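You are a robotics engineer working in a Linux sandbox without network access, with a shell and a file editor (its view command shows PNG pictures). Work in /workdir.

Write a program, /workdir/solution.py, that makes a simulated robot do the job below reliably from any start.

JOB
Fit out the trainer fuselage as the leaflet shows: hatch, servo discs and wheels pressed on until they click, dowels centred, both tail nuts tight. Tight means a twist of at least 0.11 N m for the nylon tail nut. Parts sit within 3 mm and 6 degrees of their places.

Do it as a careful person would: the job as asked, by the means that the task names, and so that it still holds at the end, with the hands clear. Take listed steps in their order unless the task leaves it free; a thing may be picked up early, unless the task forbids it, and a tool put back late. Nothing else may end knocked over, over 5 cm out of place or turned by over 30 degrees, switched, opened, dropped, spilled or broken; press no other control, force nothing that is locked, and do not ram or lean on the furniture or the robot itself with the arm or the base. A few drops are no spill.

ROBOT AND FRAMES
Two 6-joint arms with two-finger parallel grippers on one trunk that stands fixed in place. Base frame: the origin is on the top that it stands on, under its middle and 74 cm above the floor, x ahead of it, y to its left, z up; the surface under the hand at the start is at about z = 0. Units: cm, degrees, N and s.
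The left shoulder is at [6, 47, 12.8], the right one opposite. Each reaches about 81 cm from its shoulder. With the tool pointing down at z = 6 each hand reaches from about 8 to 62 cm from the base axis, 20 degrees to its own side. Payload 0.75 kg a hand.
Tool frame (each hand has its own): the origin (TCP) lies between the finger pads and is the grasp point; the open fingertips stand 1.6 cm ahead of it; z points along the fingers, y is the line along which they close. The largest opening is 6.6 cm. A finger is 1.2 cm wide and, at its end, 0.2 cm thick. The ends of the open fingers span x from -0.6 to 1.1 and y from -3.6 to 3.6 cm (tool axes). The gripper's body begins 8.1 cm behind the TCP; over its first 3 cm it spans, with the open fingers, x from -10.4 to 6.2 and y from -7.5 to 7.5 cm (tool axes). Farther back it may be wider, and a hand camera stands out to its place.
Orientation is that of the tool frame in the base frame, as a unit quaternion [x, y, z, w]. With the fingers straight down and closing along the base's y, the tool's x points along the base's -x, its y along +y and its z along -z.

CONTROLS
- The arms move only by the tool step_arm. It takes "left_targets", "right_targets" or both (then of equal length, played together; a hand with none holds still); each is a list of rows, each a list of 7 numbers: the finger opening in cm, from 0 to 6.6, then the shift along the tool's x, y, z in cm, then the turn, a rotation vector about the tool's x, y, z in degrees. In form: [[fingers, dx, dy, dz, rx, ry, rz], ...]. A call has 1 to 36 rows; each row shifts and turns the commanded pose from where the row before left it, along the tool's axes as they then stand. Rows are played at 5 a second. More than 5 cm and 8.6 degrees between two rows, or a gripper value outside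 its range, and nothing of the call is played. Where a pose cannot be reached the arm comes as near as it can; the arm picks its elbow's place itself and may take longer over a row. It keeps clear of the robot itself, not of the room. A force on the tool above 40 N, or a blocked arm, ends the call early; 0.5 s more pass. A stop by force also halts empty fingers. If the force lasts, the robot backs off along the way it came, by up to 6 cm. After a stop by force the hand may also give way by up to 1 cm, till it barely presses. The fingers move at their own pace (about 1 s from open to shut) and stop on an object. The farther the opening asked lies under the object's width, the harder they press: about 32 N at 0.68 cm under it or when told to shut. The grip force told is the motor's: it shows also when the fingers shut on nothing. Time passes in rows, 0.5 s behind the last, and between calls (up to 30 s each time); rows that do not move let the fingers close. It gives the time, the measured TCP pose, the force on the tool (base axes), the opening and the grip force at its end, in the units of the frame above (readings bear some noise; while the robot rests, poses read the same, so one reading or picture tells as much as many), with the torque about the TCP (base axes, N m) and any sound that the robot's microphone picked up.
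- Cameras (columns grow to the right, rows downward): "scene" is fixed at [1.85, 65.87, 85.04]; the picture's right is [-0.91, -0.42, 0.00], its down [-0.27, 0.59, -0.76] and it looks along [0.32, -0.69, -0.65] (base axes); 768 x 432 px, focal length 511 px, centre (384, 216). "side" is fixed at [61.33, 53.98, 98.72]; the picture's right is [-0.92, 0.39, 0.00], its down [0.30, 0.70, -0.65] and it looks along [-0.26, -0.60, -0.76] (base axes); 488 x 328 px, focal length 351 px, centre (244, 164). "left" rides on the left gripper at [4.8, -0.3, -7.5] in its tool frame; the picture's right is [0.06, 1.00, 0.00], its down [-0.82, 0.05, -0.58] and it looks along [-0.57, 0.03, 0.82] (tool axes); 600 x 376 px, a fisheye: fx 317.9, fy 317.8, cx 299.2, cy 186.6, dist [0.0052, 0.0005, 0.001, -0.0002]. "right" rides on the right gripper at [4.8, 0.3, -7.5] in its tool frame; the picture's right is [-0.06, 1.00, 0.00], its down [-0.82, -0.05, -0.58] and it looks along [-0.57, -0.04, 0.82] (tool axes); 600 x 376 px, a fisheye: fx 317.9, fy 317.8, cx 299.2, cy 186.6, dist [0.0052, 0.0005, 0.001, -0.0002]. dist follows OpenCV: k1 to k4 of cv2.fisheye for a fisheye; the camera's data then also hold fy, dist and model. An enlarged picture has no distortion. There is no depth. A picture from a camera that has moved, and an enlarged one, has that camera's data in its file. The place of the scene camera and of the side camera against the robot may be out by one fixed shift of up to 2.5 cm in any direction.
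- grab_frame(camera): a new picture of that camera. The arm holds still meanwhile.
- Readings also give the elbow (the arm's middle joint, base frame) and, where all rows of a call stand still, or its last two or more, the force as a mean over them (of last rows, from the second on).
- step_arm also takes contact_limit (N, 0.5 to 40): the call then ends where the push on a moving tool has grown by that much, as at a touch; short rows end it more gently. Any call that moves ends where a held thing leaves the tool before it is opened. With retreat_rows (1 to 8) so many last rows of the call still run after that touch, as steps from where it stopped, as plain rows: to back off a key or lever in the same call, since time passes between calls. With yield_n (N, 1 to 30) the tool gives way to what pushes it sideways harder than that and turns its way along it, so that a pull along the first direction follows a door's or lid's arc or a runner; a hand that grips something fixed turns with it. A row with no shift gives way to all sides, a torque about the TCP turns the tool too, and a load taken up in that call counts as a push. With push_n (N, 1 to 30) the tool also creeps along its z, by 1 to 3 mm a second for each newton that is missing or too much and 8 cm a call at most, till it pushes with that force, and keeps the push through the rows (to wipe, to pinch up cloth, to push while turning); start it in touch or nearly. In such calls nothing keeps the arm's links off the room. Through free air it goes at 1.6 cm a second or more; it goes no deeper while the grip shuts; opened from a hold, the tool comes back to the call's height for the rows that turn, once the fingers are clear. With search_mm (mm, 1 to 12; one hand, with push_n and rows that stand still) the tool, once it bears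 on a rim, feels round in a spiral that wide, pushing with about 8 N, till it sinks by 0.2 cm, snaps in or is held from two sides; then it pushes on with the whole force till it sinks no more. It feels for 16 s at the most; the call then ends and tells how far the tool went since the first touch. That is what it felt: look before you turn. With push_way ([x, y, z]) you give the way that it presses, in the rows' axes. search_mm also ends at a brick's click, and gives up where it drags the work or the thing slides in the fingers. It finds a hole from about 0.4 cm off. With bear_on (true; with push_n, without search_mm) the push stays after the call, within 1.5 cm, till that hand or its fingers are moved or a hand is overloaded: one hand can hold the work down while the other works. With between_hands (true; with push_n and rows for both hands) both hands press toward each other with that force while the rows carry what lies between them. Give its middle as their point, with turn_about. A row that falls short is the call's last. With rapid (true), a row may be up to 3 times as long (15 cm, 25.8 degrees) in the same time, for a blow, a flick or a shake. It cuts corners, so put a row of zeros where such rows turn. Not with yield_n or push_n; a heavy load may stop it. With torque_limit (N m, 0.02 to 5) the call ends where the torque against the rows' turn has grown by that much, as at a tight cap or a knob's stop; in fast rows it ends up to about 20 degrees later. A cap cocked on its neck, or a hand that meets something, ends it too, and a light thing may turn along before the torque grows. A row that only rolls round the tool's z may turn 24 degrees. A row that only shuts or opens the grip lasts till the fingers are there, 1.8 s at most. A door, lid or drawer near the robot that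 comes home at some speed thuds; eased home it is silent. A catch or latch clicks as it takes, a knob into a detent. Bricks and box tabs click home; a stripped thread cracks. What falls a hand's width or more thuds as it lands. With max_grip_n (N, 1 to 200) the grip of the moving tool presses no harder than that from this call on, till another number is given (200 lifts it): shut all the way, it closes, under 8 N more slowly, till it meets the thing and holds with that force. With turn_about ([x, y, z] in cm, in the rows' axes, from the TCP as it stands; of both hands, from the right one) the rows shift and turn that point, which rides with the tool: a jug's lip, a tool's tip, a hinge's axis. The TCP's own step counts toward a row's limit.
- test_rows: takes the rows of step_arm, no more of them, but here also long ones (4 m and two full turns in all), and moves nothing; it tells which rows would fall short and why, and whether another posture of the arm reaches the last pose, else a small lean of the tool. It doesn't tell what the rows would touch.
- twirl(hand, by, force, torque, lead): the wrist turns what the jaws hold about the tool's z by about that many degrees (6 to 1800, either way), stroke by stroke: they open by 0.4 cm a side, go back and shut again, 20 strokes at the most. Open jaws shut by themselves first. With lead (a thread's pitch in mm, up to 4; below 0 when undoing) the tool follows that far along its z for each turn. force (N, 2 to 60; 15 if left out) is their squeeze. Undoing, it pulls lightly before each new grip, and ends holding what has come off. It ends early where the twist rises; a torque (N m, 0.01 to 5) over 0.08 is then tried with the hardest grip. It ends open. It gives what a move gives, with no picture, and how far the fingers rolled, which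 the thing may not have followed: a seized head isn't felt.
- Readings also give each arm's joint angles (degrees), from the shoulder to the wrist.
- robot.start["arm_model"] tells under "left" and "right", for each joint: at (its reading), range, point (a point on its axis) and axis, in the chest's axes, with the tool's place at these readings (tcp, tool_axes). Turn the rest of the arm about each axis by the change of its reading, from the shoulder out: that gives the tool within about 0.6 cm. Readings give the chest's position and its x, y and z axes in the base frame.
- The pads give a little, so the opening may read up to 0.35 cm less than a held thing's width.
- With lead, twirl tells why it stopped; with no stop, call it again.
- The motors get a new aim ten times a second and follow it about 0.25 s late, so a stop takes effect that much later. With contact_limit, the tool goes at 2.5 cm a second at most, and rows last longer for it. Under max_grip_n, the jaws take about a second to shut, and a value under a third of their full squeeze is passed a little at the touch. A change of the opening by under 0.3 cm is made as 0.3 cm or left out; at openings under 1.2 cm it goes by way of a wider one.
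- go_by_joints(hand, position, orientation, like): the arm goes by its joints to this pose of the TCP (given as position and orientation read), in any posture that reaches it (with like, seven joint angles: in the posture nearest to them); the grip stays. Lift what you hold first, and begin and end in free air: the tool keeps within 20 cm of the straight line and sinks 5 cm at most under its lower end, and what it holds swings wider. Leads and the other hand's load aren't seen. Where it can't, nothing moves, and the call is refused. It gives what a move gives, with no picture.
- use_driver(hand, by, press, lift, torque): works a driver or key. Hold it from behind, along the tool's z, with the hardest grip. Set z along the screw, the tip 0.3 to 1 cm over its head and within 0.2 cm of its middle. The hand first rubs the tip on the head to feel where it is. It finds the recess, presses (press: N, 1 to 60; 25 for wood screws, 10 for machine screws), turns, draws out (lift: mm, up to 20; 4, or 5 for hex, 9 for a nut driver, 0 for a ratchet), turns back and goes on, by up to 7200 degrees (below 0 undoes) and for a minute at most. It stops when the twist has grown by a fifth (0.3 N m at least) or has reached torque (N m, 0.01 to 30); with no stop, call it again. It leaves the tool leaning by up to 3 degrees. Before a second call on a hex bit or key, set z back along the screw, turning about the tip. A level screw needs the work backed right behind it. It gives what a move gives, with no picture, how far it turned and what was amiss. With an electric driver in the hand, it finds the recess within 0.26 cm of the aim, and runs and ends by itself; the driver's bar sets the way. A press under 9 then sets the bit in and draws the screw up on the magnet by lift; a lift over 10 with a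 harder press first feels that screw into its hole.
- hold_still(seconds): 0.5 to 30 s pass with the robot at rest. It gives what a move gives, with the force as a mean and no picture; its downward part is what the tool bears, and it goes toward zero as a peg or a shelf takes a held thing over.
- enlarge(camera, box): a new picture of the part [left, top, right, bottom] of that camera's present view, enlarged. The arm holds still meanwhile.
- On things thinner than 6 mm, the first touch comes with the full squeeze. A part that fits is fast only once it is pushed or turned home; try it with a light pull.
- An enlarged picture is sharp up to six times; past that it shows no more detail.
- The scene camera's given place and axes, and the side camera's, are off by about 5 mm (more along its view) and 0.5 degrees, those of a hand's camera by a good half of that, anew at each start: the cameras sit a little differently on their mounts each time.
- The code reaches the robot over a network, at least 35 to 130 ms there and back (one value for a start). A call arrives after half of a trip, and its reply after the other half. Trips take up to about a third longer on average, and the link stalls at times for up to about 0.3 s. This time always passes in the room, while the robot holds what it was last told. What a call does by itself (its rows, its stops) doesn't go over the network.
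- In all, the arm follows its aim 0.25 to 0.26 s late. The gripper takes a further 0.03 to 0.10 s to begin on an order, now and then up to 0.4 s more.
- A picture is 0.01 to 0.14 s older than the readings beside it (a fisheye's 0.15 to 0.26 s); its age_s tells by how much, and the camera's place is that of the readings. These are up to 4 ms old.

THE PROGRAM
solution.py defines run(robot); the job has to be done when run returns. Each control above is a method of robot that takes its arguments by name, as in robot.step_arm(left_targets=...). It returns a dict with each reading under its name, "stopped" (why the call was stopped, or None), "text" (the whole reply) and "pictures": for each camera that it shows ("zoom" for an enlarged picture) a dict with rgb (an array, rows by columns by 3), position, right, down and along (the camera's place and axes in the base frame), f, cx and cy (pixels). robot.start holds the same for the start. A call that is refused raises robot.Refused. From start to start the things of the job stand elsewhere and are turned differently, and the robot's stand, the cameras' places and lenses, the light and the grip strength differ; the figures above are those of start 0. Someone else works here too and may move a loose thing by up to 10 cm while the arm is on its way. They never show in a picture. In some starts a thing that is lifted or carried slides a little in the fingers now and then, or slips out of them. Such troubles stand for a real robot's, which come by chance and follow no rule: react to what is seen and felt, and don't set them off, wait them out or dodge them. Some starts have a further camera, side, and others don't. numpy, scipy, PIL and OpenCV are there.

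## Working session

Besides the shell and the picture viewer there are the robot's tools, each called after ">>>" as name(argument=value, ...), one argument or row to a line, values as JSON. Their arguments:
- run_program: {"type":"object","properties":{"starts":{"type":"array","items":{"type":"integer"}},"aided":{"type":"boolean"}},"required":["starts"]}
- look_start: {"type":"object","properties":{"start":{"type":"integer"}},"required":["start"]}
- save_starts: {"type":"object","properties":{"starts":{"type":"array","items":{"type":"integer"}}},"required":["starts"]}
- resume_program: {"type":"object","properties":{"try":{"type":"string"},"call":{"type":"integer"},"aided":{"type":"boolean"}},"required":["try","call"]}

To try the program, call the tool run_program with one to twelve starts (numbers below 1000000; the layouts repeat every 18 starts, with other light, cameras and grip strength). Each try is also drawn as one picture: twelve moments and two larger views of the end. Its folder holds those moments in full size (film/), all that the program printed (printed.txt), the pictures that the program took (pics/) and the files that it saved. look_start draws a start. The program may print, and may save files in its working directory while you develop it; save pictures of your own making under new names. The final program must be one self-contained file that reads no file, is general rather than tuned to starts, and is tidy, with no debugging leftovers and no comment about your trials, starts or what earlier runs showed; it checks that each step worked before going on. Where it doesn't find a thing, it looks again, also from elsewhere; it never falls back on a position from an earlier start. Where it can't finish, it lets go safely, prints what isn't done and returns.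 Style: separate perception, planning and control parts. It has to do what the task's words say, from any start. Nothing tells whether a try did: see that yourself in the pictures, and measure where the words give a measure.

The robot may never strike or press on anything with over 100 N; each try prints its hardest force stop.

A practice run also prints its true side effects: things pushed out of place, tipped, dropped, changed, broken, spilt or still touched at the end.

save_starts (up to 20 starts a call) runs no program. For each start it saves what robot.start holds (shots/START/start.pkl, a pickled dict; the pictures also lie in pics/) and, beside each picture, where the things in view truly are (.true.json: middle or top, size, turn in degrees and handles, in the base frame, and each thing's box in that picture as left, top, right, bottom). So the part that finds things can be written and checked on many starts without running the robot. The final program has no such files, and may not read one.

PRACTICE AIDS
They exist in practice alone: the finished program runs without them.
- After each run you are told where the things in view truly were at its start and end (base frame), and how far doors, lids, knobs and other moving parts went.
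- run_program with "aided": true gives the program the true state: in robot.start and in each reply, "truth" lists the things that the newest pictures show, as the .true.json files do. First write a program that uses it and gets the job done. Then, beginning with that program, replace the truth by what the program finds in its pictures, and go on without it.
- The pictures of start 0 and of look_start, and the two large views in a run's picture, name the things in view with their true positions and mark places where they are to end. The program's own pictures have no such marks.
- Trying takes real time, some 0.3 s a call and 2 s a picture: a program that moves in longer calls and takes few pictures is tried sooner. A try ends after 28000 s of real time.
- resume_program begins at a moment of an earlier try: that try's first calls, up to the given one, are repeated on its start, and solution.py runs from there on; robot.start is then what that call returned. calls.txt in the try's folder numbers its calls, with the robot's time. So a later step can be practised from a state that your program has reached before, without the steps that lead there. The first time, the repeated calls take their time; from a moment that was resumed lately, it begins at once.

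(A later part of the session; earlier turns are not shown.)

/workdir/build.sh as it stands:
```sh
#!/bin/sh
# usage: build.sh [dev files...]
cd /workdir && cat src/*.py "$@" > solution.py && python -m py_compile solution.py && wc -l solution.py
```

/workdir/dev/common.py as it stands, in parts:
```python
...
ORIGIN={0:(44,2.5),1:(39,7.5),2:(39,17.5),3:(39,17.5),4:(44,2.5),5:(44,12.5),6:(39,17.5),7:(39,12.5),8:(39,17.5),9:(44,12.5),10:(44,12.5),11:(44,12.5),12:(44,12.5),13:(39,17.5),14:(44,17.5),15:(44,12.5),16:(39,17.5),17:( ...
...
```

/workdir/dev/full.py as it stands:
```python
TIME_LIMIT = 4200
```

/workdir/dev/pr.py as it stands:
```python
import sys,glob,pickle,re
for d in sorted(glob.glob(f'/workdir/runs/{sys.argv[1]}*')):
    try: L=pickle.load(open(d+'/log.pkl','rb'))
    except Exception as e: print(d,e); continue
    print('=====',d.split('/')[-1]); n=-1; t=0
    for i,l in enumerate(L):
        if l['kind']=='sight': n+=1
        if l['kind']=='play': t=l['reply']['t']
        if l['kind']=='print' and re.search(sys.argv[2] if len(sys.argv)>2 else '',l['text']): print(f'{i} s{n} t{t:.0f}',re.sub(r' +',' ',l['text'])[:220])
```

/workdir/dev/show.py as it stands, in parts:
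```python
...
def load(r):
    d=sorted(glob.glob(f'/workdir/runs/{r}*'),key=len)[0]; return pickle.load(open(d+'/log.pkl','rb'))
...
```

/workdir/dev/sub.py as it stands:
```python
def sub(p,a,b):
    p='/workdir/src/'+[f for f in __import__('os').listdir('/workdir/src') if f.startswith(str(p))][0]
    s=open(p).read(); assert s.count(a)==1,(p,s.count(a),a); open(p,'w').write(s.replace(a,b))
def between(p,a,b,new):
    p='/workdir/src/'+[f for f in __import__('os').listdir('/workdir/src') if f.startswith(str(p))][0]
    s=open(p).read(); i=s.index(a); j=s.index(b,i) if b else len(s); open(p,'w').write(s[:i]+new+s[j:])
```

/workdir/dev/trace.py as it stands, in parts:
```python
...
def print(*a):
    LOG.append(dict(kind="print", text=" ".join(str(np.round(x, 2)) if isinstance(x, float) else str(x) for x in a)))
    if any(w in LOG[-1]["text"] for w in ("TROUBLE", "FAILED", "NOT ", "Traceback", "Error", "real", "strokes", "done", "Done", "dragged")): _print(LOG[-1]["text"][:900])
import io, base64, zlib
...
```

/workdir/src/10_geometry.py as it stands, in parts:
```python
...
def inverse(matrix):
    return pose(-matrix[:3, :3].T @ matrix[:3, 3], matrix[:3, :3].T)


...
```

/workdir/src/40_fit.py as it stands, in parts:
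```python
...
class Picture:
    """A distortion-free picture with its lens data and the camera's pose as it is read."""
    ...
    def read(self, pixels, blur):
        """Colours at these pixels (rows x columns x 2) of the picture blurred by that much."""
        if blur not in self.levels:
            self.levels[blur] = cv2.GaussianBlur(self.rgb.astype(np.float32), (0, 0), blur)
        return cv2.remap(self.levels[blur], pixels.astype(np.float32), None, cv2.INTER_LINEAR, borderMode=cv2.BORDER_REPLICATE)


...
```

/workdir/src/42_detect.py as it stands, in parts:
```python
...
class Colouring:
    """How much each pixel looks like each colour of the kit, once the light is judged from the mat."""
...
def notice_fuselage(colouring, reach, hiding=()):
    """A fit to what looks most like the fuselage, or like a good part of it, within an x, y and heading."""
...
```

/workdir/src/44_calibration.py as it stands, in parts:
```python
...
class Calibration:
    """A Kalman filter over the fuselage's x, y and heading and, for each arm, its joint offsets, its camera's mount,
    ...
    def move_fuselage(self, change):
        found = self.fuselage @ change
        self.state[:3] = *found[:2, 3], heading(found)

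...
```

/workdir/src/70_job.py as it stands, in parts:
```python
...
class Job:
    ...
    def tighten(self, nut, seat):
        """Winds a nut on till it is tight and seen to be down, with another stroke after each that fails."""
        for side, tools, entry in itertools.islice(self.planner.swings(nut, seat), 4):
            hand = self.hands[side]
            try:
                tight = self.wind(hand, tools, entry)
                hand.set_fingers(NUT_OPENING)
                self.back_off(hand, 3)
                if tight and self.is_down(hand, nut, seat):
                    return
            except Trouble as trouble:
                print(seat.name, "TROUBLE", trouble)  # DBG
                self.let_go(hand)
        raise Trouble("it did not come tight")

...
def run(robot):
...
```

```bash
cd /workdir && cat > /tmp/e.py <<'EOF'
exec(open('/workdir/dev/sub.py').read())
sub(70,'''    except Trouble as trouble:
        print(f"Stopped at''','''    except Exception as trouble:
        print(__import__("traceback").format_exc()[-700:])  # DBG
        print(f"Stopped at''')
EOF
python /tmp/e.py; sed -i 's/"Done", "dragged"/"Done", "Stopped"/; s/"real", "strokes", /"real", /' dev/trace.py; ./build.sh dev/trace.py dev/full.py; cat > dev/t7.py <<'EOF'
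exec(open('/workdir/dev/common.py').read())
for d in sorted(glob.glob('/workdir/shots/1???')):
    n=int(d.split('/')[-1]); s=pickle.load(open(d+'/start.pkl','rb')); cal=Calibration(s)
    p=Picture(s['pictures']['scene']); cam=inverse(cal.fuselage)@p.camera
    f=notice_fuselage(Colouring(p,cam),(24,15,20)); cal.move_fuselage(cam@f.pose)
    print(n,ORIGIN[n%18] if not callable(ORIGIN) else ORIGIN(n),np.round(cal.state[:3],1),round(f.quality,2))
EOF
time python dev/t7.py
```

```text
2592 solution.py
1000 (44, 12.5) [43.4 13.  90.6] 0.67
1001 (44, 12.5) [45.5 11.8 89.7] 0.46
1002 (44, 12.5) [44.7 12.3 90.1] 0.58
1003 (39, 17.5) [38.4 16.7 89.9] 0.7
1004 (44, 17.5) [43.4 17.4 89.9] 0.74
1005 (44, 12.5) [44.  12.4 90.3] 0.69
1006 (39, 17.5) [38.5 16.2 90.3] 0.51
1007 (44, 12.5) [44.7 11.3 89.9] 0.68
1008 (44, 2.5) [43.4  3.1 89.6] 0.78
1009 (39, 7.5) [38.9  8.7 90.4] 0.74
1010 (39, 17.5) [39.  16.3 89.5] 0.74
1011 (39, 17.5) [38.1 17.  89.9] 0.49
1012 (44, 2.5) [44.4  1.9 90.2] 0.68
1013 (44, 12.5) [43.9 11.8 90. ] 0.71
1014 (39, 17.5) [37.8 16.  90. ] 0.53
1015 (39, 12.5) [39.4 14.1 90.2] 0.7
1016 (39, 17.5) [38.1 17.3 89.6] 0.7
1017 (44, 12.5) [43.4 13.6 89.6] 0.57
1018 (44, 12.5) [44.2 11.3 89.7] 0.67
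1019 (44, 12.5) [44.3 11.6 89.8] 0.66
real	0m32.439s
user	0m40.672s
sys	0m1.068s
```

>>> run_program(
  starts=[54,55,56,57,58,59,60,61,62,63,64,65],
)

```text
start 54: the program ran to its end; ended at 1518 s after 759 calls; force stops 1, the hardest at 40 N; side effects: none; picture: runs/041_start54/film.png
truly, at the start (base frame, cm): fuel tank middle [38.7, 19.0, 1.9], turned -83.0 degrees; receiver pack middle [27.3, -24.6, 1.4], turned -107.0 degrees; radio receiver middle [31.6, -19.0, 0.9], turned -101.0 degrees; tray servo middle [21.3, -30.7, 2.1], turned -113.0 degrees; tray servo middle [24.6, -38.7, 2.1], turned -91.0 degrees; tray servo middle [32.5, -47.5, 2.1], turned -87.0 degrees; wing dowel middle [29.9, -6.2, 1.9], turned -95.0 degrees; wing dowel middle [29.7, -9.4, 1.9], turned -95.0 degrees; tailplane middle [25.3, -65.3, 2.1], turned -100.0 degrees; tail fin middle [61.1, 17.4, 5.6], turned -122.0 degrees; tank hatch middle [30.8, 5.5, 1.1], turned -84.0 degrees; servo disc middle [29.3, -33.5, 0.5], turned -83.0 degrees; servo disc middle [34.6, -33.6, 0.5], turned -89.0 degrees; servo disc middle [30.9, -39.3, 0.5], turned -101.0 degrees; nylon tail nut middle [33.6, -54.9, 0.6], turned -63.0 degrees; nylon tail nut middle [19.2, -47.1, 0.6], turned -58.0 degrees
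truly, at the end (base frame, cm): fuel tank middle [43.9, -3.6, 10.1], turned -90.0 degrees; receiver pack middle [44.0, -13.5, 11.0], turned -90.0 degrees; radio receiver middle [44.0, -18.4, 11.5], turned -90.0 degrees; tray servo middle [44.0, -23.0, 10.9], turned -89.0 degrees; tray servo middle [44.0, -27.4, 10.9], turned -90.0 degrees; tray servo middle [44.0, -31.8, 10.9], turned -90.0 degrees; wing dowel middle [43.9, -10.9, 12.0], turned -90.0 degrees; wing dowel middle [44.0, -35.1, 12.0], turned -90.0 degrees; tailplane middle [44.0, -52.5, 13.6], turned -90.0 degrees; tail fin middle [43.9, -53.0, 19.5], turned -90.0 degrees; tank hatch middle [44.0, -3.7, 13.7], turned -90.0 degrees; servo disc middle [43.0, -27.4, 13.1], turned -144.0 degrees; servo disc middle [43.0, -31.8, 13.1], turned 121.0 degrees; servo disc middle [43.0, -23.0, 13.1], turned 110.0 degrees; nylon tail nut middle [40.7, -52.8, 14.8], turned -96.0 degrees; nylon tail nut middle [47.3, -52.8, 14.8], turned -52.0 degrees
left tail nut strokes done, seen 0.9 [ 0.05 -0.03  0.09]
right tail nut strokes done, seen 0.94 [ 0.05 -0.   -0.17]
right wheel TROUBLE stopped (right hand): the force on the tool passed its limit at 40 N (the readings are from after the stop); the commanded pose is now the measured one at [12.49 25.6   3.07] from [12.49 25.6   3.07]
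right wheel NOT SEATED
Done: all parts are fitted and both tail nuts are tight.
real 2719 cpu 193

start 55: the program ran to its end; ended at 1460 s after 741 calls; force stops 0; side effects: none; picture: runs/041_start55/film.png
truly, at the start (base frame, cm): fuel tank middle [25.5, 26.7, 1.9], turned -122.0 degrees; receiver pack middle [18.5, -21.0, 1.4], turned -85.0 degrees; radio receiver middle [25.7, -14.0, 0.9], turned -60.0 degrees; tray servo middle [17.4, -25.6, 2.1], turned -89.0 degrees; tray servo middle [17.3, -31.3, 2.1], turned -109.0 degrees; tray servo middle [32.3, -46.6, 2.1], turned -75.0 degrees; wing dowel middle [26.5, -3.6, 1.9], turned -77.0 degrees; wing dowel middle [27.2, -6.8, 1.9], turned -77.0 degrees; tailplane middle [24.1, -63.4, 2.1], turned -84.0 degrees; tail fin middle [57.0, 17.5, 5.6], turned -86.0 degrees; tank hatch middle [22.3, 12.1, 1.1], turned -99.0 degrees; servo disc middle [23.7, -25.6, 0.5], turned -88.0 degrees; servo disc middle [28.6, -30.9, 0.5], turned -103.0 degrees; servo disc middle [28.3, -36.7, 0.5], turned -122.0 degrees; nylon tail nut middle [20.4, -42.1, 0.6], turned -71.0 degrees; nylon tail nut middle [18.0, -53.1, 0.6], turned -68.0 degrees
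truly, at the end (base frame, cm): fuel tank middle [38.9, 1.4, 10.1], turned -90.0 degrees; receiver pack middle [39.0, -8.5, 11.0], turned -90.0 degrees; radio receiver middle [39.0, -13.5, 11.5], turned -90.0 degrees; tray servo middle [39.1, -18.0, 10.9], turned -90.0 degrees; tray servo middle [39.1, -22.4, 10.9], turned -90.0 degrees; tray servo middle [39.1, -26.8, 10.9], turned -90.0 degrees; wing dowel middle [39.0, -30.1, 12.0], turned -90.0 degrees; wing dowel middle [39.0, -5.9, 12.0], turned -90.0 degrees; tailplane middle [39.0, -47.5, 13.6], turned -90.0 degrees; tail fin middle [39.0, -48.0, 19.5], turned -88.0 degrees; tank hatch middle [39.0, 1.3, 13.7], turned -90.0 degrees; servo disc middle [38.1, -18.0, 13.1], turned -89.0 degrees; servo disc middle [38.1, -22.4, 13.1], turned -73.0 degrees; servo disc middle [38.1, -26.8, 13.1], turned -108.0 degrees; nylon tail nut middle [35.7, -47.8, 14.8], turned -22.0 degrees; nylon tail nut middle [42.3, -47.8, 14.8], turned -30.0 degrees
tailplane TROUBLE it lies where no hand can get at it
tailplane TROUBLE it lies where no hand can get at it
left tail nut strokes done, seen 0.82 [ 0.12 -0.05  0.07]
right tail nut strokes done, seen 0.91 [-0.03 -0.   -0.29]
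Done: all parts are fitted and both tail nuts are tight.
real 2505 cpu 184

start 56: the program ran to its end; ended at 1478 s after 793 calls; force stops 0; side effects: none; picture: runs/041_start56/film.png
truly, at the start (base frame, cm): fuel tank middle [33.4, 33.2, 1.9], turned -94.0 degrees; receiver pack middle [21.8, -8.0, 1.4], turned -72.0 degrees; radio receiver middle [29.2, -11.6, 0.9], turned -88.0 degrees; tray servo middle [21.1, -15.1, 2.1], turned -91.0 degrees; tray servo middle [26.7, -32.4, 2.1], turned -85.0 degrees; tray servo middle [21.8, -19.6, 2.1], turned -68.0 degrees; wing dowel middle [24.8, 5.2, 1.9], turned -111.0 degrees; wing dowel middle [23.6, 2.2, 1.9], turned -111.0 degrees; tailplane middle [33.6, -52.2, 2.1], turned -93.0 degrees; tail fin middle [49.5, 24.4, 5.6], turned -80.0 degrees; tank hatch middle [19.3, 16.2, 1.1], turned -106.0 degrees; servo disc middle [30.0, -16.5, 0.5], turned -72.0 degrees; servo disc middle [29.3, -20.9, 0.5], turned -91.0 degrees; servo disc middle [33.7, -31.0, 0.5], turned -97.0 degrees; nylon tail nut middle [15.6, -21.7, 0.6], turned -109.0 degrees; nylon tail nut middle [12.3, -26.0, 0.6], turned -55.0 degrees
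truly, at the end (base frame, cm): fuel tank middle [38.9, 11.4, 10.1], turned -90.0 degrees; receiver pack middle [39.0, 1.5, 11.0], turned -90.0 degrees; radio receiver middle [39.0, -3.5, 11.5], turned -90.0 degrees; tray servo middle [39.0, -12.4, 10.9], turned -90.0 degrees; tray servo middle [39.0, -16.8, 10.9], turned -90.0 degrees; tray servo middle [39.0, -8.0, 10.9], turned -90.0 degrees; wing dowel middle [39.1, 4.1, 12.0], turned -90.0 degrees; wing dowel middle [39.0, -20.1, 12.0], turned -90.0 degrees; tailplane middle [39.1, -37.6, 13.6], turned -90.0 degrees; tail fin middle [38.9, -38.0, 19.5], turned -90.0 degrees; tank hatch middle [39.0, 11.3, 13.7], turned -90.0 degrees; servo disc middle [38.0, -12.4, 13.1], turned -57.0 degrees; servo disc middle [38.0, -8.0, 13.1], turned -92.0 degrees; servo disc middle [38.0, -16.8, 13.1], turned -67.0 degrees; nylon tail nut middle [35.7, -37.8, 14.8], turned 79.0 degrees; nylon tail nut middle [42.3, -37.8, 14.8], turned -101.0 degrees
left tail nut strokes done, seen 0.88 [ 0.05 -0.06  0.07]
right tail nut strokes done, seen 0.94 [ 0.05 -0.03 -0.12]
left wheel TROUBLE out of reach at [18.89 23.61  3.05] from [18.89 23.61  3.05]
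left wheel NOT SEATED
left wheel TROUBLE it is not where it was at [11.89 18.43  4.24] from [11.89 18.43  4.24]
left wheel NOT SEATED
Done: all parts are fitted and both tail nuts are tight.
real 2769 cpu 181

start 57: the program ran to its end; ended at 1387 s after 692 calls; force stops 0; side effects: none; picture: runs/041_start57/film.png
truly, at the start (base frame, cm): fuel tank middle [21.5, 33.7, 1.9], turned -82.0 degrees; receiver pack middle [22.3, -8.5, 1.4], turned -89.0 degrees; radio receiver middle [29.1, -11.8, 0.9], turned -85.0 degrees; tray servo middle [15.3, -11.1, 2.1], turned -92.0 degrees; tray servo middle [19.1, -23.2, 2.1], turned -103.0 degrees; tray servo middle [21.7, -18.5, 2.1], turned -90.0 degrees; wing dowel middle [22.6, 2.3, 1.9], turned -86.0 degrees; wing dowel middle [22.9, -0.9, 1.9], turned -86.0 degrees; tailplane middle [46.7, -48.4, 2.1], turned -86.0 degrees; tail fin middle [38.2, 37.1, 5.6], turned -56.0 degrees; tank hatch middle [27.6, 16.2, 1.1], turned -91.0 degrees; servo disc middle [21.9, -13.0, 0.5], turned -96.0 degrees; servo disc middle [28.9, -17.7, 0.5], turned -86.0 degrees; servo disc middle [28.6, -29.7, 0.5], turned -107.0 degrees; nylon tail nut middle [8.7, -23.3, 0.6], turned -93.0 degrees; nylon tail nut middle [14.5, -37.9, 0.6], turned -118.0 degrees
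truly, at the end (base frame, cm): fuel tank middle [39.1, 11.4, 10.1], turned -90.0 degrees; receiver pack middle [39.0, 1.5, 11.0], turned -90.0 degrees; radio receiver middle [39.0, -3.5, 11.5], turned -90.0 degrees; tray servo middle [39.0, -12.4, 10.9], turned -90.0 degrees; tray servo middle [39.0, -16.8, 10.9], turned -90.0 degrees; tray servo middle [39.0, -8.0, 10.9], turned -90.0 degrees; wing dowel middle [38.9, -20.1, 12.0], turned -90.0 degrees; wing dowel middle [39.1, 4.1, 12.0], turned -90.0 degrees; tailplane middle [39.0, -37.6, 13.6], turned -90.0 degrees; tail fin middle [39.0, -38.0, 19.5], turned -88.0 degrees; tank hatch middle [39.0, 11.3, 13.7], turned -90.0 degrees; servo disc middle [38.0, -8.0, 13.1], turned 82.0 degrees; servo disc middle [38.0, -16.8, 13.1], turned -88.0 degrees; servo disc middle [38.0, -12.4, 13.1], turned -91.0 degrees; nylon tail nut middle [35.7, -37.8, 14.8], turned 15.0 degrees; nylon tail nut middle [42.3, -37.8, 14.8], turned 72.0 degrees
left tail nut strokes done, seen 0.89 [ 0.07 -0.02  0.11]
right tail nut strokes done, seen 0.94 [-0.03 -0.03 -0.14]
Done: all parts are fitted and both tail nuts are tight.
real 2445 cpu 149

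start 58: the program ran to its end; ended at 1507 s after 777 calls; force stops 0; side effects: none; picture: runs/041_start58/film.png
truly, at the start (base frame, cm): fuel tank middle [36.5, 19.7, 1.9], turned -116.0 degrees; receiver pack middle [26.5, -25.9, 1.4], turned -78.0 degrees; radio receiver middle [33.8, -26.2, 0.9], turned -117.0 degrees; tray servo middle [20.4, -30.7, 2.1], turned -92.0 degrees; tray servo middle [24.5, -38.1, 2.1], turned -82.0 degrees; tray servo middle [25.4, -44.4, 2.1], turned -77.0 degrees; wing dowel middle [32.8, -11.0, 1.9], turned -94.0 degrees; wing dowel middle [32.5, -14.2, 1.9], turned -94.0 degrees; tailplane middle [26.7, -62.8, 2.1], turned -97.0 degrees; tail fin middle [61.1, 8.6, 5.6], turned -111.0 degrees; tank hatch middle [19.9, -6.6, 1.1], turned -95.0 degrees; servo disc middle [34.3, -32.0, 0.5], turned -74.0 degrees; servo disc middle [28.3, -30.8, 0.5], turned -93.0 degrees; servo disc middle [34.3, -42.5, 0.5], turned -113.0 degrees; nylon tail nut middle [33.9, -51.9, 0.6], turned -122.0 degrees; nylon tail nut middle [25.7, -54.9, 0.6], turned -96.0 degrees
truly, at the end (base frame, cm): fuel tank middle [44.0, -3.6, 10.1], turned -90.0 degrees; receiver pack middle [44.0, -13.5, 11.0], turned -90.0 degrees; radio receiver middle [44.1, -18.4, 11.5], turned -90.0 degrees; tray servo middle [44.1, -22.9, 10.9], turned -90.0 degrees; tray servo middle [44.0, -27.4, 10.9], turned -90.0 degrees; tray servo middle [44.0, -31.7, 10.9], turned -90.0 degrees; wing dowel middle [44.0, -10.9, 12.0], turned -90.0 degrees; wing dowel middle [44.1, -35.1, 12.0], turned -90.0 degrees; tailplane middle [44.0, -52.5, 13.6], turned -90.0 degrees; tail fin middle [43.9, -52.9, 19.5], turned -90.0 degrees; tank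 hatch middle [44.0, -3.7, 13.7], turned -90.0 degrees; servo disc middle [43.0, -31.7, 13.1], turned 136.0 degrees; servo disc middle [43.1, -22.9, 13.1], turned -79.0 degrees; servo disc middle [43.0, -27.4, 13.1], turned 100.0 degrees; nylon tail nut middle [40.7, -52.8, 14.8], turned -178.0 degrees; nylon tail nut middle [47.3, -52.8, 14.8], turned -66.0 degrees
left tail nut strokes done, seen 0.88 [ 0.1  -0.02  0.14]
right tail nut strokes done, seen 0.96 [ 0.03 -0.03 -0.23]
Done: all parts are fitted and both tail nuts are tight.
real 2707 cpu 184

start 59: the program ran to its end; ended at 1311 s after 716 calls; force stops 0; side effects: none; picture: runs/041_start59/film.png
truly, at the start (base frame, cm): fuel tank middle [33.4, 28.1, 1.9], turned -104.0 degrees; receiver pack middle [23.5, -14.4, 1.4], turned -74.0 degrees; radio receiver middle [32.0, -6.6, 0.9], turned -90.0 degrees; tray servo middle [26.2, -22.4, 2.1], turned -62.0 degrees; tray servo middle [25.2, -28.9, 2.1], turned -89.0 degrees; tray servo middle [34.9, -39.5, 2.1], turned -116.0 degrees; wing dowel middle [32.4, 0.5, 1.9], turned -90.0 degrees; wing dowel middle [32.5, -2.7, 1.9], turned -90.0 degrees; tailplane middle [28.6, -52.2, 2.1], turned -88.0 degrees; tail fin middle [57.8, 25.6, 5.6], turned -93.0 degrees; tank hatch middle [31.0, 12.9, 1.1], turned -103.0 degrees; servo disc middle [32.7, -19.7, 0.5], turned -78.0 degrees; servo disc middle [34.8, -24.4, 0.5], turned -100.0 degrees; servo disc middle [33.1, -34.3, 0.5], turned -89.0 degrees; nylon tail nut middle [18.8, -34.2, 0.6], turned -85.0 degrees; nylon tail nut middle [22.9, -37.5, 0.6], turned -80.0 degrees
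truly, at the end (base frame, cm): fuel tank middle [44.1, 6.3, 10.1], turned -90.0 degrees; receiver pack middle [44.0, -3.5, 11.0], turned -90.0 degrees; radio receiver middle [44.0, -8.5, 11.5], turned -90.0 degrees; tray servo middle [44.0, -17.4, 10.9], turned -90.0 degrees; tray servo middle [44.0, -13.0, 10.9], turned -90.0 degrees; tray servo middle [44.0, -21.8, 10.9], turned -90.0 degrees; wing dowel middle [44.1, -0.9, 12.0], turned -90.0 degrees; wing dowel middle [44.2, -25.1, 12.0], turned -90.0 degrees; tailplane middle [44.0, -42.7, 13.6], turned -90.0 degrees; tail fin middle [43.9, -43.0, 19.5], turned -90.0 degrees; tank hatch middle [44.0, 6.3, 13.7], turned -90.0 degrees; servo disc middle [43.0, -17.4, 13.1], turned -47.0 degrees; servo disc middle [43.0, -21.8, 13.1], turned -70.0 degrees; servo disc middle [43.0, -13.0, 13.1], turned -58.0 degrees; nylon tail nut middle [47.3, -42.8, 14.8], turned -120.0 degrees; nylon tail nut middle [40.7, -42.8, 14.8], turned -23.0 degrees
left tail nut strokes done, seen 0.87 [ 0.08 -0.05  0.08]
right tail nut strokes done, seen 0.89 [ 0.09 -0.04 -0.22]
Done: all parts are fitted and both tail nuts are tight.
real 2510 cpu 153

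start 60: the program ran to its end; ended at 1449 s after 790 calls; force stops 0; side effects: none; picture: runs/041_start60/film.png
truly, at the start (base frame, cm): fuel tank middle [32.0, 37.6, 1.9], turned -78.0 degrees; receiver pack middle [17.4, -8.9, 1.4], turned -101.0 degrees; radio receiver middle [27.6, -7.3, 0.9], turned -89.0 degrees; tray servo middle [17.9, -14.4, 2.1], turned -104.0 degrees; tray servo middle [21.2, -22.6, 2.1], turned -60.0 degrees; tray servo middle [32.6, -36.6, 2.1], turned -114.0 degrees; wing dowel middle [24.4, 3.7, 1.9], turned -111.0 degrees; wing dowel middle [23.3, 0.7, 1.9], turned -111.0 degrees; tailplane middle [33.8, -53.5, 2.1], turned -96.0 degrees; tail fin middle [53.6, 25.9, 5.6], turned -53.0 degrees; tank hatch middle [20.4, 15.3, 1.1], turned -107.0 degrees; servo disc middle [27.0, -14.3, 0.5], turned -83.0 degrees; servo disc middle [28.9, -22.4, 0.5], turned -95.0 degrees; servo disc middle [28.3, -27.5, 0.5], turned -74.0 degrees; nylon tail nut middle [21.8, -32.2, 0.6], turned -119.0 degrees; nylon tail nut middle [25.7, -42.2, 0.6], turned -99.0 degrees
truly, at the end (base frame, cm): fuel tank middle [39.0, 11.3, 10.1], turned -90.0 degrees; receiver pack middle [39.0, 1.5, 11.0], turned -90.0 degrees; radio receiver middle [39.0, -3.5, 11.5], turned -90.0 degrees; tray servo middle [39.0, -8.0, 10.9], turned -90.0 degrees; tray servo middle [39.0, -12.4, 10.9], turned -90.0 degrees; tray servo middle [39.0, -16.8, 10.9], turned -91.0 degrees; wing dowel middle [39.1, 4.1, 12.0], turned -90.0 degrees; wing dowel middle [38.9, -20.1, 12.0], turned -90.0 degrees; tailplane middle [39.0, -37.7, 13.6], turned -90.0 degrees; tail fin middle [39.0, -38.0, 19.5], turned -89.0 degrees; tank hatch middle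 [39.0, 11.2, 13.7], turned -90.0 degrees; servo disc middle [38.0, -12.4, 13.1], turned -83.0 degrees; servo disc middle [38.0, -16.8, 13.1], turned -80.0 degrees; servo disc middle [38.0, -8.0, 13.1], turned -58.0 degrees; nylon tail nut middle [42.3, -37.8, 14.8], turned 67.0 degrees; nylon tail nut middle [35.7, -37.8, 14.8], turned -155.0 degrees
left tail nut strokes done, seen 0.87 [ 0.07 -0.05  0.06]
right tail nut strokes done, seen 0.93 [ 0.04 -0.02 -0.25]
Done: all parts are fitted and both tail nuts are tight.
real 2585 cpu 183

start 61: the program ran to its end; ended at 1472 s after 736 calls; force stops 0; side effects: none; picture: runs/041_start61/film.png
truly, at the start (base frame, cm): fuel tank middle [32.1, 28.3, 1.9], turned -109.0 degrees; receiver pack middle [20.7, -13.3, 1.4], turned -118.0 degrees; radio receiver middle [28.6, -15.2, 0.9], turned -88.0 degrees; tray servo middle [18.6, -22.6, 2.1], turned -99.0 degrees; tray servo middle [17.9, -27.0, 2.1], turned -90.0 degrees; tray servo middle [27.6, -39.4, 2.1], turned -87.0 degrees; wing dowel middle [25.6, -2.3, 1.9], turned -99.0 degrees; wing dowel middle [25.1, -5.5, 1.9], turned -99.0 degrees; tailplane middle [41.1, -54.2, 2.1], turned -111.0 degrees; tail fin middle [51.9, 17.9, 5.6], turned -76.0 degrees; tank hatch middle [26.4, 8.6, 1.1], turned -104.0 degrees; servo disc middle [30.4, -22.0, 0.5], turned -95.0 degrees; servo disc middle [24.7, -26.0, 0.5], turned -99.0 degrees; servo disc middle [23.3, -33.7, 0.5], turned -85.0 degrees; nylon tail nut middle [16.2, -32.6, 0.6], turned -115.0 degrees; nylon tail nut middle [22.0, -44.0, 0.6], turned -122.0 degrees
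truly, at the end (base frame, cm): fuel tank middle [38.9, 6.4, 10.1], turned -90.0 degrees; receiver pack middle [39.0, -3.5, 11.0], turned -90.0 degrees; radio receiver middle [39.0, -8.4, 11.5], turned -90.0 degrees; tray servo middle [39.0, -13.0, 10.9], turned -90.0 degrees; tray servo middle [39.0, -17.4, 10.9], turned -90.0 degrees; tray servo middle [39.0, -21.8, 10.9], turned -90.0 degrees; wing dowel middle [39.0, -25.1, 12.0], turned -90.0 degrees; wing dowel middle [38.9, -0.9, 12.0], turned -90.0 degrees; tailplane middle [39.1, -42.6, 13.6], turned -89.0 degrees; tail fin middle [38.9, -43.0, 19.5], turned -90.0 degrees; tank hatch middle [39.0, 6.3, 13.7], turned -90.0 degrees; servo disc middle [38.0, -21.8, 13.1], turned -96.0 degrees; servo disc middle [38.0, -13.0, 13.1], turned -85.0 degrees; servo disc middle [38.0, -17.4, 13.1], turned 33.0 degrees; nylon tail nut middle [42.3, -42.8, 14.8], turned 126.0 degrees; nylon tail nut middle [35.7, -42.8, 14.8], turned -109.0 degrees
left tail nut strokes done, seen 0.87 [ 0.12 -0.05  0.11]
right tail nut strokes done, seen 0.88 [ 0.01 -0.02 -0.34]
Done: all parts are fitted and both tail nuts are tight.
real 2723 cpu 156

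start 62: the program ran to its end; ended at 1463 s after 726 calls; force stops 0; side effects: none; picture: runs/041_start62/film.png
truly, at the start (base frame, cm): fuel tank middle [31.2, 38.2, 1.9], turned -79.0 degrees; receiver pack middle [16.7, -8.1, 1.4], turned -97.0 degrees; radio receiver middle [25.3, -10.4, 0.9], turned -75.0 degrees; tray servo middle [20.1, -16.6, 2.1], turned -115.0 degrees; tray servo middle [16.5, -22.5, 2.1], turned -87.0 degrees; tray servo middle [27.4, -36.6, 2.1], turned -67.0 degrees; wing dowel middle [24.1, 2.6, 1.9], turned -82.0 degrees; wing dowel middle [24.5, -0.5, 1.9], turned -82.0 degrees; tailplane middle [30.9, -51.7, 2.1], turned -96.0 degrees; tail fin middle [43.4, 37.6, 5.6], turned -92.0 degrees; tank hatch middle [27.8, 15.3, 1.1], turned -104.0 degrees; servo disc middle [27.7, -17.2, 0.5], turned -97.0 degrees; servo disc middle [25.3, -22.2, 0.5], turned -60.0 degrees; servo disc middle [26.9, -27.8, 0.5], turned -99.0 degrees; nylon tail nut middle [29.7, -41.5, 0.6], turned -60.0 degrees; nylon tail nut middle [7.4, -26.2, 0.6], turned -83.0 degrees
truly, at the end (base frame, cm): fuel tank middle [38.9, 11.3, 10.1], turned -90.0 degrees; receiver pack middle [39.0, 1.5, 11.0], turned -90.0 degrees; radio receiver middle [39.0, -3.4, 11.5], turned -90.0 degrees; tray servo middle [39.0, -8.0, 10.9], turned -90.0 degrees; tray servo middle [39.0, -12.3, 10.9], turned -90.0 degrees; tray servo middle [39.0, -16.8, 10.9], turned -90.0 degrees; wing dowel middle [39.0, -20.1, 12.0], turned -90.0 degrees; wing dowel middle [38.9, 4.1, 12.0], turned -90.0 degrees; tailplane middle [39.0, -37.6, 13.6], turned -90.0 degrees; tail fin middle [38.9, -38.0, 19.5], turned -90.0 degrees; tank hatch middle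 [39.0, 11.3, 13.7], turned -90.0 degrees; servo disc middle [38.0, -12.3, 13.1], turned -66.0 degrees; servo disc middle [38.0, -16.8, 13.1], turned -31.0 degrees; servo disc middle [38.0, -8.0, 13.1], turned -100.0 degrees; nylon tail nut middle [35.7, -37.8, 14.8], turned -143.0 degrees; nylon tail nut middle [42.3, -37.8, 14.8], turned -153.0 degrees
left tail nut strokes done, seen 0.86 [ 0.12 -0.03  0.1 ]
right tail nut strokes done, seen 0.88 [ 0.01 -0.04 -0.21]
Done: all parts are fitted and both tail nuts are tight.
real 2544 cpu 165

start 63: the program ran to its end; ended at 972 s after 429 calls; force stops 0; side effects: none; picture: runs/041_start63/film.png
truly, at the start (base frame, cm): fuel tank middle [33.4, 32.6, 1.9], turned -105.0 degrees; receiver pack middle [23.1, -16.3, 1.4], turned -91.0 degrees; radio receiver middle [33.6, -11.6, 0.9], turned -92.0 degrees; tray servo middle [23.4, -22.0, 2.1], turned -56.0 degrees; tray servo middle [22.9, -27.6, 2.1], turned -76.0 degrees; tray servo middle [35.9, -38.6, 2.1], turned -112.0 degrees; wing dowel middle [30.5, -1.1, 1.9], turned -58.0 degrees; wing dowel middle [32.2, -3.8, 1.9], turned -58.0 degrees; tailplane middle [48.4, -57.5, 2.1], turned -90.0 degrees; tail fin middle [59.8, 30.1, 5.6], turned -111.0 degrees; tank hatch middle [16.4, 3.2, 1.1], turned -73.0 degrees; servo disc middle [31.0, -17.1, 0.5], turned -75.0 degrees; servo disc middle [32.7, -23.3, 0.5], turned -116.0 degrees; servo disc middle [35.3, -28.8, 0.5], turned -85.0 degrees; nylon tail nut middle [16.9, -36.3, 0.6], turned -66.0 degrees; nylon tail nut middle [32.9, -47.7, 0.6], turned -57.0 degrees
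truly, at the end (base frame, cm): fuel tank middle [44.0, 6.3, 10.1], turned -90.0 degrees; receiver pack middle [44.0, -3.5, 11.0], turned -90.0 degrees; radio receiver middle [44.0, -8.5, 11.5], turned -90.0 degrees; tray servo middle [44.0, -13.0, 10.9], turned -90.0 degrees; tray servo middle [25.3, -31.4, 1.0], turned 29.0 degrees; tray servo middle [44.0, -17.4, 10.9], turned -90.0 degrees; wing dowel middle [30.5, -1.1, 1.9], turned -58.0 degrees; wing dowel middle [32.2, -3.8, 1.9], turned -58.0 degrees; tailplane middle [48.4, -57.5, 2.1], turned -90.0 degrees; tail fin middle [59.8, 30.1, 5.6], turned -111.0 degrees; tank hatch middle [44.0, 6.3, 13.7], turned -90.0 degrees; servo disc middle [31.0, -17.1, 0.5], turned -75.0 degrees; servo disc middle [32.7, -23.3, 0.5], turned -116.0 degrees; servo disc middle [35.3, -28.8, 0.5], turned -85.0 degrees; nylon tail nut middle [16.9, -36.3, 0.6], turned -66.0 degrees; nylon tail nut middle [32.9, -47.7, 0.6], turned -57.0 degrees
servo 1 TROUBLE it slipped out of the fingers at [-37.09  17.75  10.25] from [-40.11  21.16   2.11]
servo 1 NOT SEATED
servo 2 TROUBLE it is not where it was at [-43.61  18.01   2.12] from [-43.61  18.01   2.12]
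servo 2 NOT SEATED
servo 2 TROUBLE it is not where it was at [-42.6   18.83   2.02] from [-42.6   18.83   2.02]
servo 2 NOT SEATED
servo 3 TROUBLE it is not where it was at [-42.59  18.88   2.04] from [-42.59  18.88   2.04]
servo 3 NOT SEATED
servo 3 TROUBLE it is not where it was at [-42.46  18.91   2.09] from [-42.46  18.91   2.09]
servo 3 NOT SEATED
servo 3 TROUBLE it is not where it was at [-42.44  18.89   2.09] from [-42.44  18.89   2.09]
servo 3 NOT SEATED
servo 3 TROUBLE it is not where it was at [-42.54  18.91   2.04] from [-42.54  18.91   2.04]
servo 3 NOT SEATED
servo 3 TROUBLE it is not where it was at [-42.45  18.92   2.1 ] from [-42.45  18.92   2.1 ]
servo 3 NOT SEATED
servo 3 TROUBLE it is not where it was at [-42.58  18.89   2.05] from [-42.58  18.89   2.05]
servo 3 NOT SEATED
servo 3 TROUBLE it is not where it was at [-42.5   18.92   2.07] from [-42.5   18.92   2.07]
servo 3 NOT SEATED
servo 3 TROUBLE it is not where it was at [-42.5   18.9    2.07] from [-42.5   18.9    2.07]
servo 3 NOT SEATED
servo 3 TROUBLE it is not where it was at [-42.53  18.84   2.04] from [-42.53  18.84   2.04]
servo 3 NOT SEATED
servo 3 TROUBLE it is not where it was at [-42.53  18.83   2.05] from [-42.53  18.83   2.05]
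servo 3 NOT SEATED
servo 3 TROUBLE it is not where it was at [-42.51  18.91   2.05] from [-42.51  18.91   2.05]
servo 3 NOT SEATED
servo 3 TROUBLE it is not where it was at [-42.48  18.85   2.06] from [-42.48  18.85   2.06]
servo 3 NOT SEATED
Traceback (most recent call last):
  File "solution.py", line 2482, in run
    job.do_step(seat)
    ~~~~~~~~~~~^^^^^^
  File "solution.py", line 2466, in do_step
    thing = self.fit_part(seat)
  File "solution.py", line 2564, in _checked
    return _fit_part(job, seat)
  File "solution.py", line 2463, in fit_part
    raise Trouble("it would not go into its place")
<run_path>.Trouble: it would not go into its place

Stopped at the servo 3: it would not go into its place. Not done: servo 3, servo disc 1, servo disc 2, servo disc 3, front dowel, rear dowel, tailplane, fin, left tail nut, right tail nut, right wheel, left wheel.
real 1593 cpu 185

start 64: the program ran to its end; ended at 1413 s after 753 calls; force stops 0; side effects: none; picture: runs/041_start64/film.png
truly, at the start (base frame, cm): fuel tank middle [32.1, 26.6, 1.9], turned -93.0 degrees; receiver pack middle [25.4, -16.3, 1.4], turned -86.0 degrees; radio receiver middle [34.1, -13.4, 0.9], turned -77.0 degrees; tray servo middle [27.8, -22.0, 2.1], turned -99.0 degrees; tray servo middle [20.5, -23.0, 2.1], turned -57.0 degrees; tray servo middle [26.1, -32.1, 2.1], turned -87.0 degrees; wing dowel middle [28.7, 0.6, 1.9], turned -66.0 degrees; wing dowel middle [30.0, -2.4, 1.9], turned -66.0 degrees; tailplane middle [47.3, -52.2, 2.1], turned -96.0 degrees; tail fin middle [44.0, 24.2, 5.6], turned -115.0 degrees; tank hatch middle [29.4, 12.8, 1.1], turned -99.0 degrees; servo disc middle [35.3, -21.9, 0.5], turned -85.0 degrees; servo disc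 middle [33.8, -27.6, 0.5], turned -73.0 degrees; servo disc middle [34.2, -38.2, 0.5], turned -104.0 degrees; nylon tail nut middle [24.8, -37.5, 0.6], turned -99.0 degrees; nylon tail nut middle [20.4, -45.7, 0.6], turned -69.0 degrees
truly, at the end (base frame, cm): fuel tank middle [44.1, 6.4, 10.1], turned -90.0 degrees; receiver pack middle [44.0, -3.5, 11.0], turned -90.0 degrees; radio receiver middle [44.0, -8.4, 11.5], turned -90.0 degrees; tray servo middle [44.0, -13.0, 10.9], turned -90.0 degrees; tray servo middle [44.0, -21.8, 10.9], turned -90.0 degrees; tray servo middle [44.0, -17.4, 10.9], turned -90.0 degrees; wing dowel middle [44.0, -25.1, 12.0], turned -90.0 degrees; wing dowel middle [44.1, -0.9, 12.0], turned -90.0 degrees; tailplane middle [44.1, -42.6, 13.6], turned -90.0 degrees; tail fin middle [44.0, -43.0, 19.5], turned -89.0 degrees; tank hatch middle [44.0, 6.3, 13.7], turned -90.0 degrees; servo disc middle [43.0, -21.8, 13.1], turned -56.0 degrees; servo disc middle [43.0, -13.0, 13.1], turned -145.0 degrees; servo disc middle [43.0, -17.4, 13.1], turned -89.0 degrees; nylon tail nut middle [40.7, -42.8, 14.8], turned -33.0 degrees; nylon tail nut middle [47.3, -42.8, 14.8], turned -31.0 degrees
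servo disc 1 TROUBLE it is not where it was at [-40.02  10.12   0.4 ] from [-40.02  10.12   0.4 ]
servo disc 1 NOT SEATED
front dowel NOT SEATED
left tail nut strokes done, seen 0.87 [ 0.08 -0.02  0.13]
right tail nut strokes done, seen 0.91 [-0.06 -0.03 -0.2 ]
Done: all parts are fitted and both tail nuts are tight.
real 2542 cpu 155

start 65: the program ran to its end; ended at 1595 s after 865 calls; force stops 0; side effects: none; picture: runs/041_start65/film.png
truly, at the start (base frame, cm): fuel tank middle [39.0, 22.7, 1.9], turned -89.0 degrees; receiver pack middle [21.3, -16.3, 1.4], turned -87.0 degrees; radio receiver middle [33.4, -10.7, 0.9], turned -75.0 degrees; tray servo middle [21.2, -22.2, 2.1], turned -92.0 degrees; tray servo middle [20.8, -28.2, 2.1], turned -94.0 degrees; tray servo middle [21.6, -34.1, 2.1], turned -72.0 degrees; wing dowel middle [27.7, -2.6, 1.9], turned -83.0 degrees; wing dowel middle [28.1, -5.8, 1.9], turned -83.0 degrees; tailplane middle [41.2, -48.6, 2.1], turned -114.0 degrees; tail fin middle [54.2, 22.3, 5.6], turned -88.0 degrees; tank hatch middle [19.1, 12.0, 1.1], turned -77.0 degrees; servo disc middle [29.0, -17.5, 0.5], turned -111.0 degrees; servo disc middle [28.3, -25.9, 0.5], turned -104.0 degrees; servo disc middle [27.5, -31.7, 0.5], turned -104.0 degrees; nylon tail nut middle [35.2, -30.9, 0.6], turned -113.0 degrees; nylon tail nut middle [19.3, -41.2, 0.6], turned -58.0 degrees
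truly, at the end (base frame, cm): fuel tank middle [43.9, 6.3, 10.1], turned -90.0 degrees; receiver pack middle [44.0, -3.5, 11.0], turned -90.0 degrees; radio receiver middle [44.0, -8.5, 11.5], turned -90.0 degrees; tray servo middle [44.0, -13.0, 10.9], turned -90.0 degrees; tray servo middle [44.0, -17.4, 10.9], turned -90.0 degrees; tray servo middle [44.0, -21.8, 10.9], turned -90.0 degrees; wing dowel middle [44.0, -0.9, 12.0], turned -90.0 degrees; wing dowel middle [44.1, -25.1, 12.0], turned -90.0 degrees; tailplane middle [44.0, -42.5, 13.6], turned -90.0 degrees; tail fin middle [43.9, -43.0, 19.5], turned -90.0 degrees; tank hatch middle [44.0, 6.3, 13.7], turned -90.0 degrees; servo disc middle [43.0, -17.4, 13.1], turned -112.0 degrees; servo disc middle [43.0, -21.8, 13.1], turned 105.0 degrees; servo disc middle [43.0, -13.0, 13.1], turned -101.0 degrees; nylon tail nut middle [40.7, -42.8, 14.8], turned -137.0 degrees; nylon tail nut middle [47.3, -42.8, 14.8], turned -81.0 degrees
front dowel TROUBLE it does not go in at [-15.11  16.33   1.92] from [-15.11  16.33   1.92]
front dowel NOT SEATED
left tail nut strokes done, seen 0.89 [ 0.06 -0.06  0.08]
right tail nut strokes done, seen 0.93 [-0.   -0.04 -0.27]
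Done: all parts are fitted and both tail nuts are tight.
real 2759 cpu 172
```

```bash
cd /workdir && python dev/pr.py 041_start63 'servo|held' | sed -n 9,24p | cut -c1-200; python - <<'EOF'
import pickle
L=pickle.load(open('/workdir/runs/041_start63/log.pkl','rb'))
i=next(i for i,l in enumerate(L) if l['kind']=='print' and 'slipped' in l['text']); print(i)
import subprocess; print(subprocess.run(f'python dev/show.py 041_start63 {i-12} {i+12} | cut -c1-230',shell=True,capture_output=True,text=True).stdout)
print([ (l['number'],l['by'].split('/')[-3:]) for l in L[i:] if l['kind']=='sight'][:8])
EOF
```

```text
165 s23 t180 held 0.76 [ 0.24 -0.01 0.09 -0.21 0.43 -0.02]
170 s24 t186 held 0.62 [-0. 0. -0.04 -0.76 1.95 0.21]
178 s25 t186 held 0.69 [ 0.03 0. -0.02 0.43 -0.91 0.02]
187 s26 t186 held 0.66 [ 0. 0.01 -0. -0.11 -0.36 -0.23]
218 s29 t209 held 0.85 [ 0.17 -0.02 0.09 0.57 -0.24 0.1 ]
222 s30 t214 held 0.86 [-0. 0. 0.01 -0.29 0.24 -0.06]
230 s31 t214 held 0.75 [ 0. -0. 0. 0.05 0.23 0.06]
242 s32 t222 held 0.72 [ 0. 0. -0.02 -0.01 0.18 0.03]
267 s34 t240 servo grip miss [ 0.08 0.02 -0.07] width -0.1 tilt 0.17 right 24.1
272 s35 t241 held 0.74 [ 0.13 -0.03 0.06 -0.08 0.35 -0.01]
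274 s35 t244 servo 1 TROUBLE it slipped out of the fingers at [-37.09 17.75 10.25] from [-40.11 21.16 2.11]
308 s38 t264 servo 1 NOT SEATED
323 s39 t274 servo grip miss [ 0.07 0.13 -0.12] width -0.1 tilt 0.24 right 24.3
328 s40 t276 held 0.82 [-0. -0.01 0.04 -0.16 0.14 -0.09]
332 s41 t282 held 0.87 [ 0.01 -0. 0.52 0.03 1.11 0.05]
339 s42 t282 held 0.87 [ 0.01 0.01 -0. -0.3 -0. 0.07]
274
262 t237.7 send cmd [ 49.8   -8.42 135.96] aim [ 49.71  -8.46 136.1 ] err [ 0.14  0.13 -0.05  0.45  0.   -0.65] ++++-- bias [ 0.25 -0.17  0.18] tip [-39.97  21.3    3.37]
263   homed [ 0.14  0.14 -0.04]
264 t238.5 send cmd [ 49.72  -7.58 136.59] aim [ 49.71  -7.54 136.69] err [-0.    0.18 -0.08  0.16  0.06 -0.86] ++++-- bias [ 0.33 -0.09  0.15] tip [-40.08  21.19   2.71]
265   homed [ 0.04  0.03 -0.05]
266 t239.7 r take/grasp/set_fingers n1  tip [-40.03  21.18   2.69] lag [-0.04  0.17  0.13  0.18 -0.14 -0.49] ++++-- F [0.4 1.4 4. ] o1.9  
267 >> servo grip miss [ 0.08  0.02 -0.07] width -0.1 tilt 0.17 right 24.1
268 t241.3 r carry_out/trace/follow n5  tip [-39.97  21.14   6.16] lag [ 0.05  1.05  0.95 -0.17 -0.27  0.3 ] +--++- F [ 0.9 -0.7 -3.9] o1.9  
270   fit s35 servo q0.74 n308 s1.0 d [ 0.03 -0.14 -0.06] [-0.35  0.08  0.01]
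271   fit s35 servo q0.74 n304 s0.4 d [ 0.03 -0.14 -0.07] [-0.26  0.07 -0.01]
272 >> held 0.74 [ 0.13 -0.03  0.06 -0.08  0.35 -0.01]
273 t244.2 r go/travel/follow n26  tip [-37.19  17.92  10.88] lag [  7.16 -42.54  70.84  -0.38 -32.33  -6.62] -+-+++ F [0.5 0.4 0.6] o0.0 stopped in row 6 (right hand): the held thing left the tool; the commanded pose is now the m
274 >> servo 1 TROUBLE it slipped out of the fingers at [-37.09  17.75  10.25] from [-40.11  21.16   2.11]
275 t245.0 send cmd [ 47.77 -11.76 122.06] aim [ 48.45 -11.69 123.17] err [-0.54  0.06 -0.03  0.13 -0.09 -0.24] -+-+++ bias [ 0.33 -0.09  0.15] tip [-37.3   17.71  10.87]
276 t246.8 r recover/let_go/set_fingers n1  tip [-37.27  17.68  10.88] lag [ 0.19  0.15  1.07 -0.06 -0.37 -0.19] -+-+++ F [0.8 1.9 0.4] o1.3  
277 t248.6 r back_off/trace/follow n6  tip [-37.7   17.76  14.89] lag [ 0.19  0.99  1.03 -0.04 -0.01 -0.09] ---+++ F [-0.7  0.6 -2.5] o1.3  
278 t254.9 r go/travel/follow n17  tip [-33.82  14.66  28.88] lag [-0.31  0.1   1.22 -0.03 -0.32 -0.46] ++-+++ F [-2.2 -4.9 -4.7] o6.6  
280   fit s36 fuselage q0.80 n655 s1.0 d [-0.06  0.01  0.03] [-0.03 -0.02  0.07]
281   fit s36 servo q0.90 n93 s0.7 d [-0.11  0.05 -0.01] [-0.07 -0.08 -0.1 ]
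282   fit s36 servo q0.86 n146 s1.5 d [ 0.08 -0.16 -0.03] [-0.27  0.15  0.25]
283   fit s36 servo disc q0.96 n50 s0.6 d [-0.01 -0.1  -0.02] [ 0.02 -0.01  0.  ]
284   fit s36 servo disc q0.98 n47 s0.5 d [-0.1  0.  -0. ] [-0.   -0.01 -0.  ]
285   fit s36 servo disc q0.97 n43 s0.6 d [-0.09  0.01 -0.02] [ 0. -0.  0.]

[(36, ['views', 'look_at', 'look']), (37, ['views', 'look_at', 'look']), (38, ['views', 'look_at', 'look']), (39, ['locate', 'close_up', 'look']), (40, ['check_hold', 'close_up', 'look']), (41, ['check_hold', 'close_up', 'look']), (42, ['check_hold', 'close_up', 'look']), (43, ['check_hold', 'close_up', 'look'])]
```

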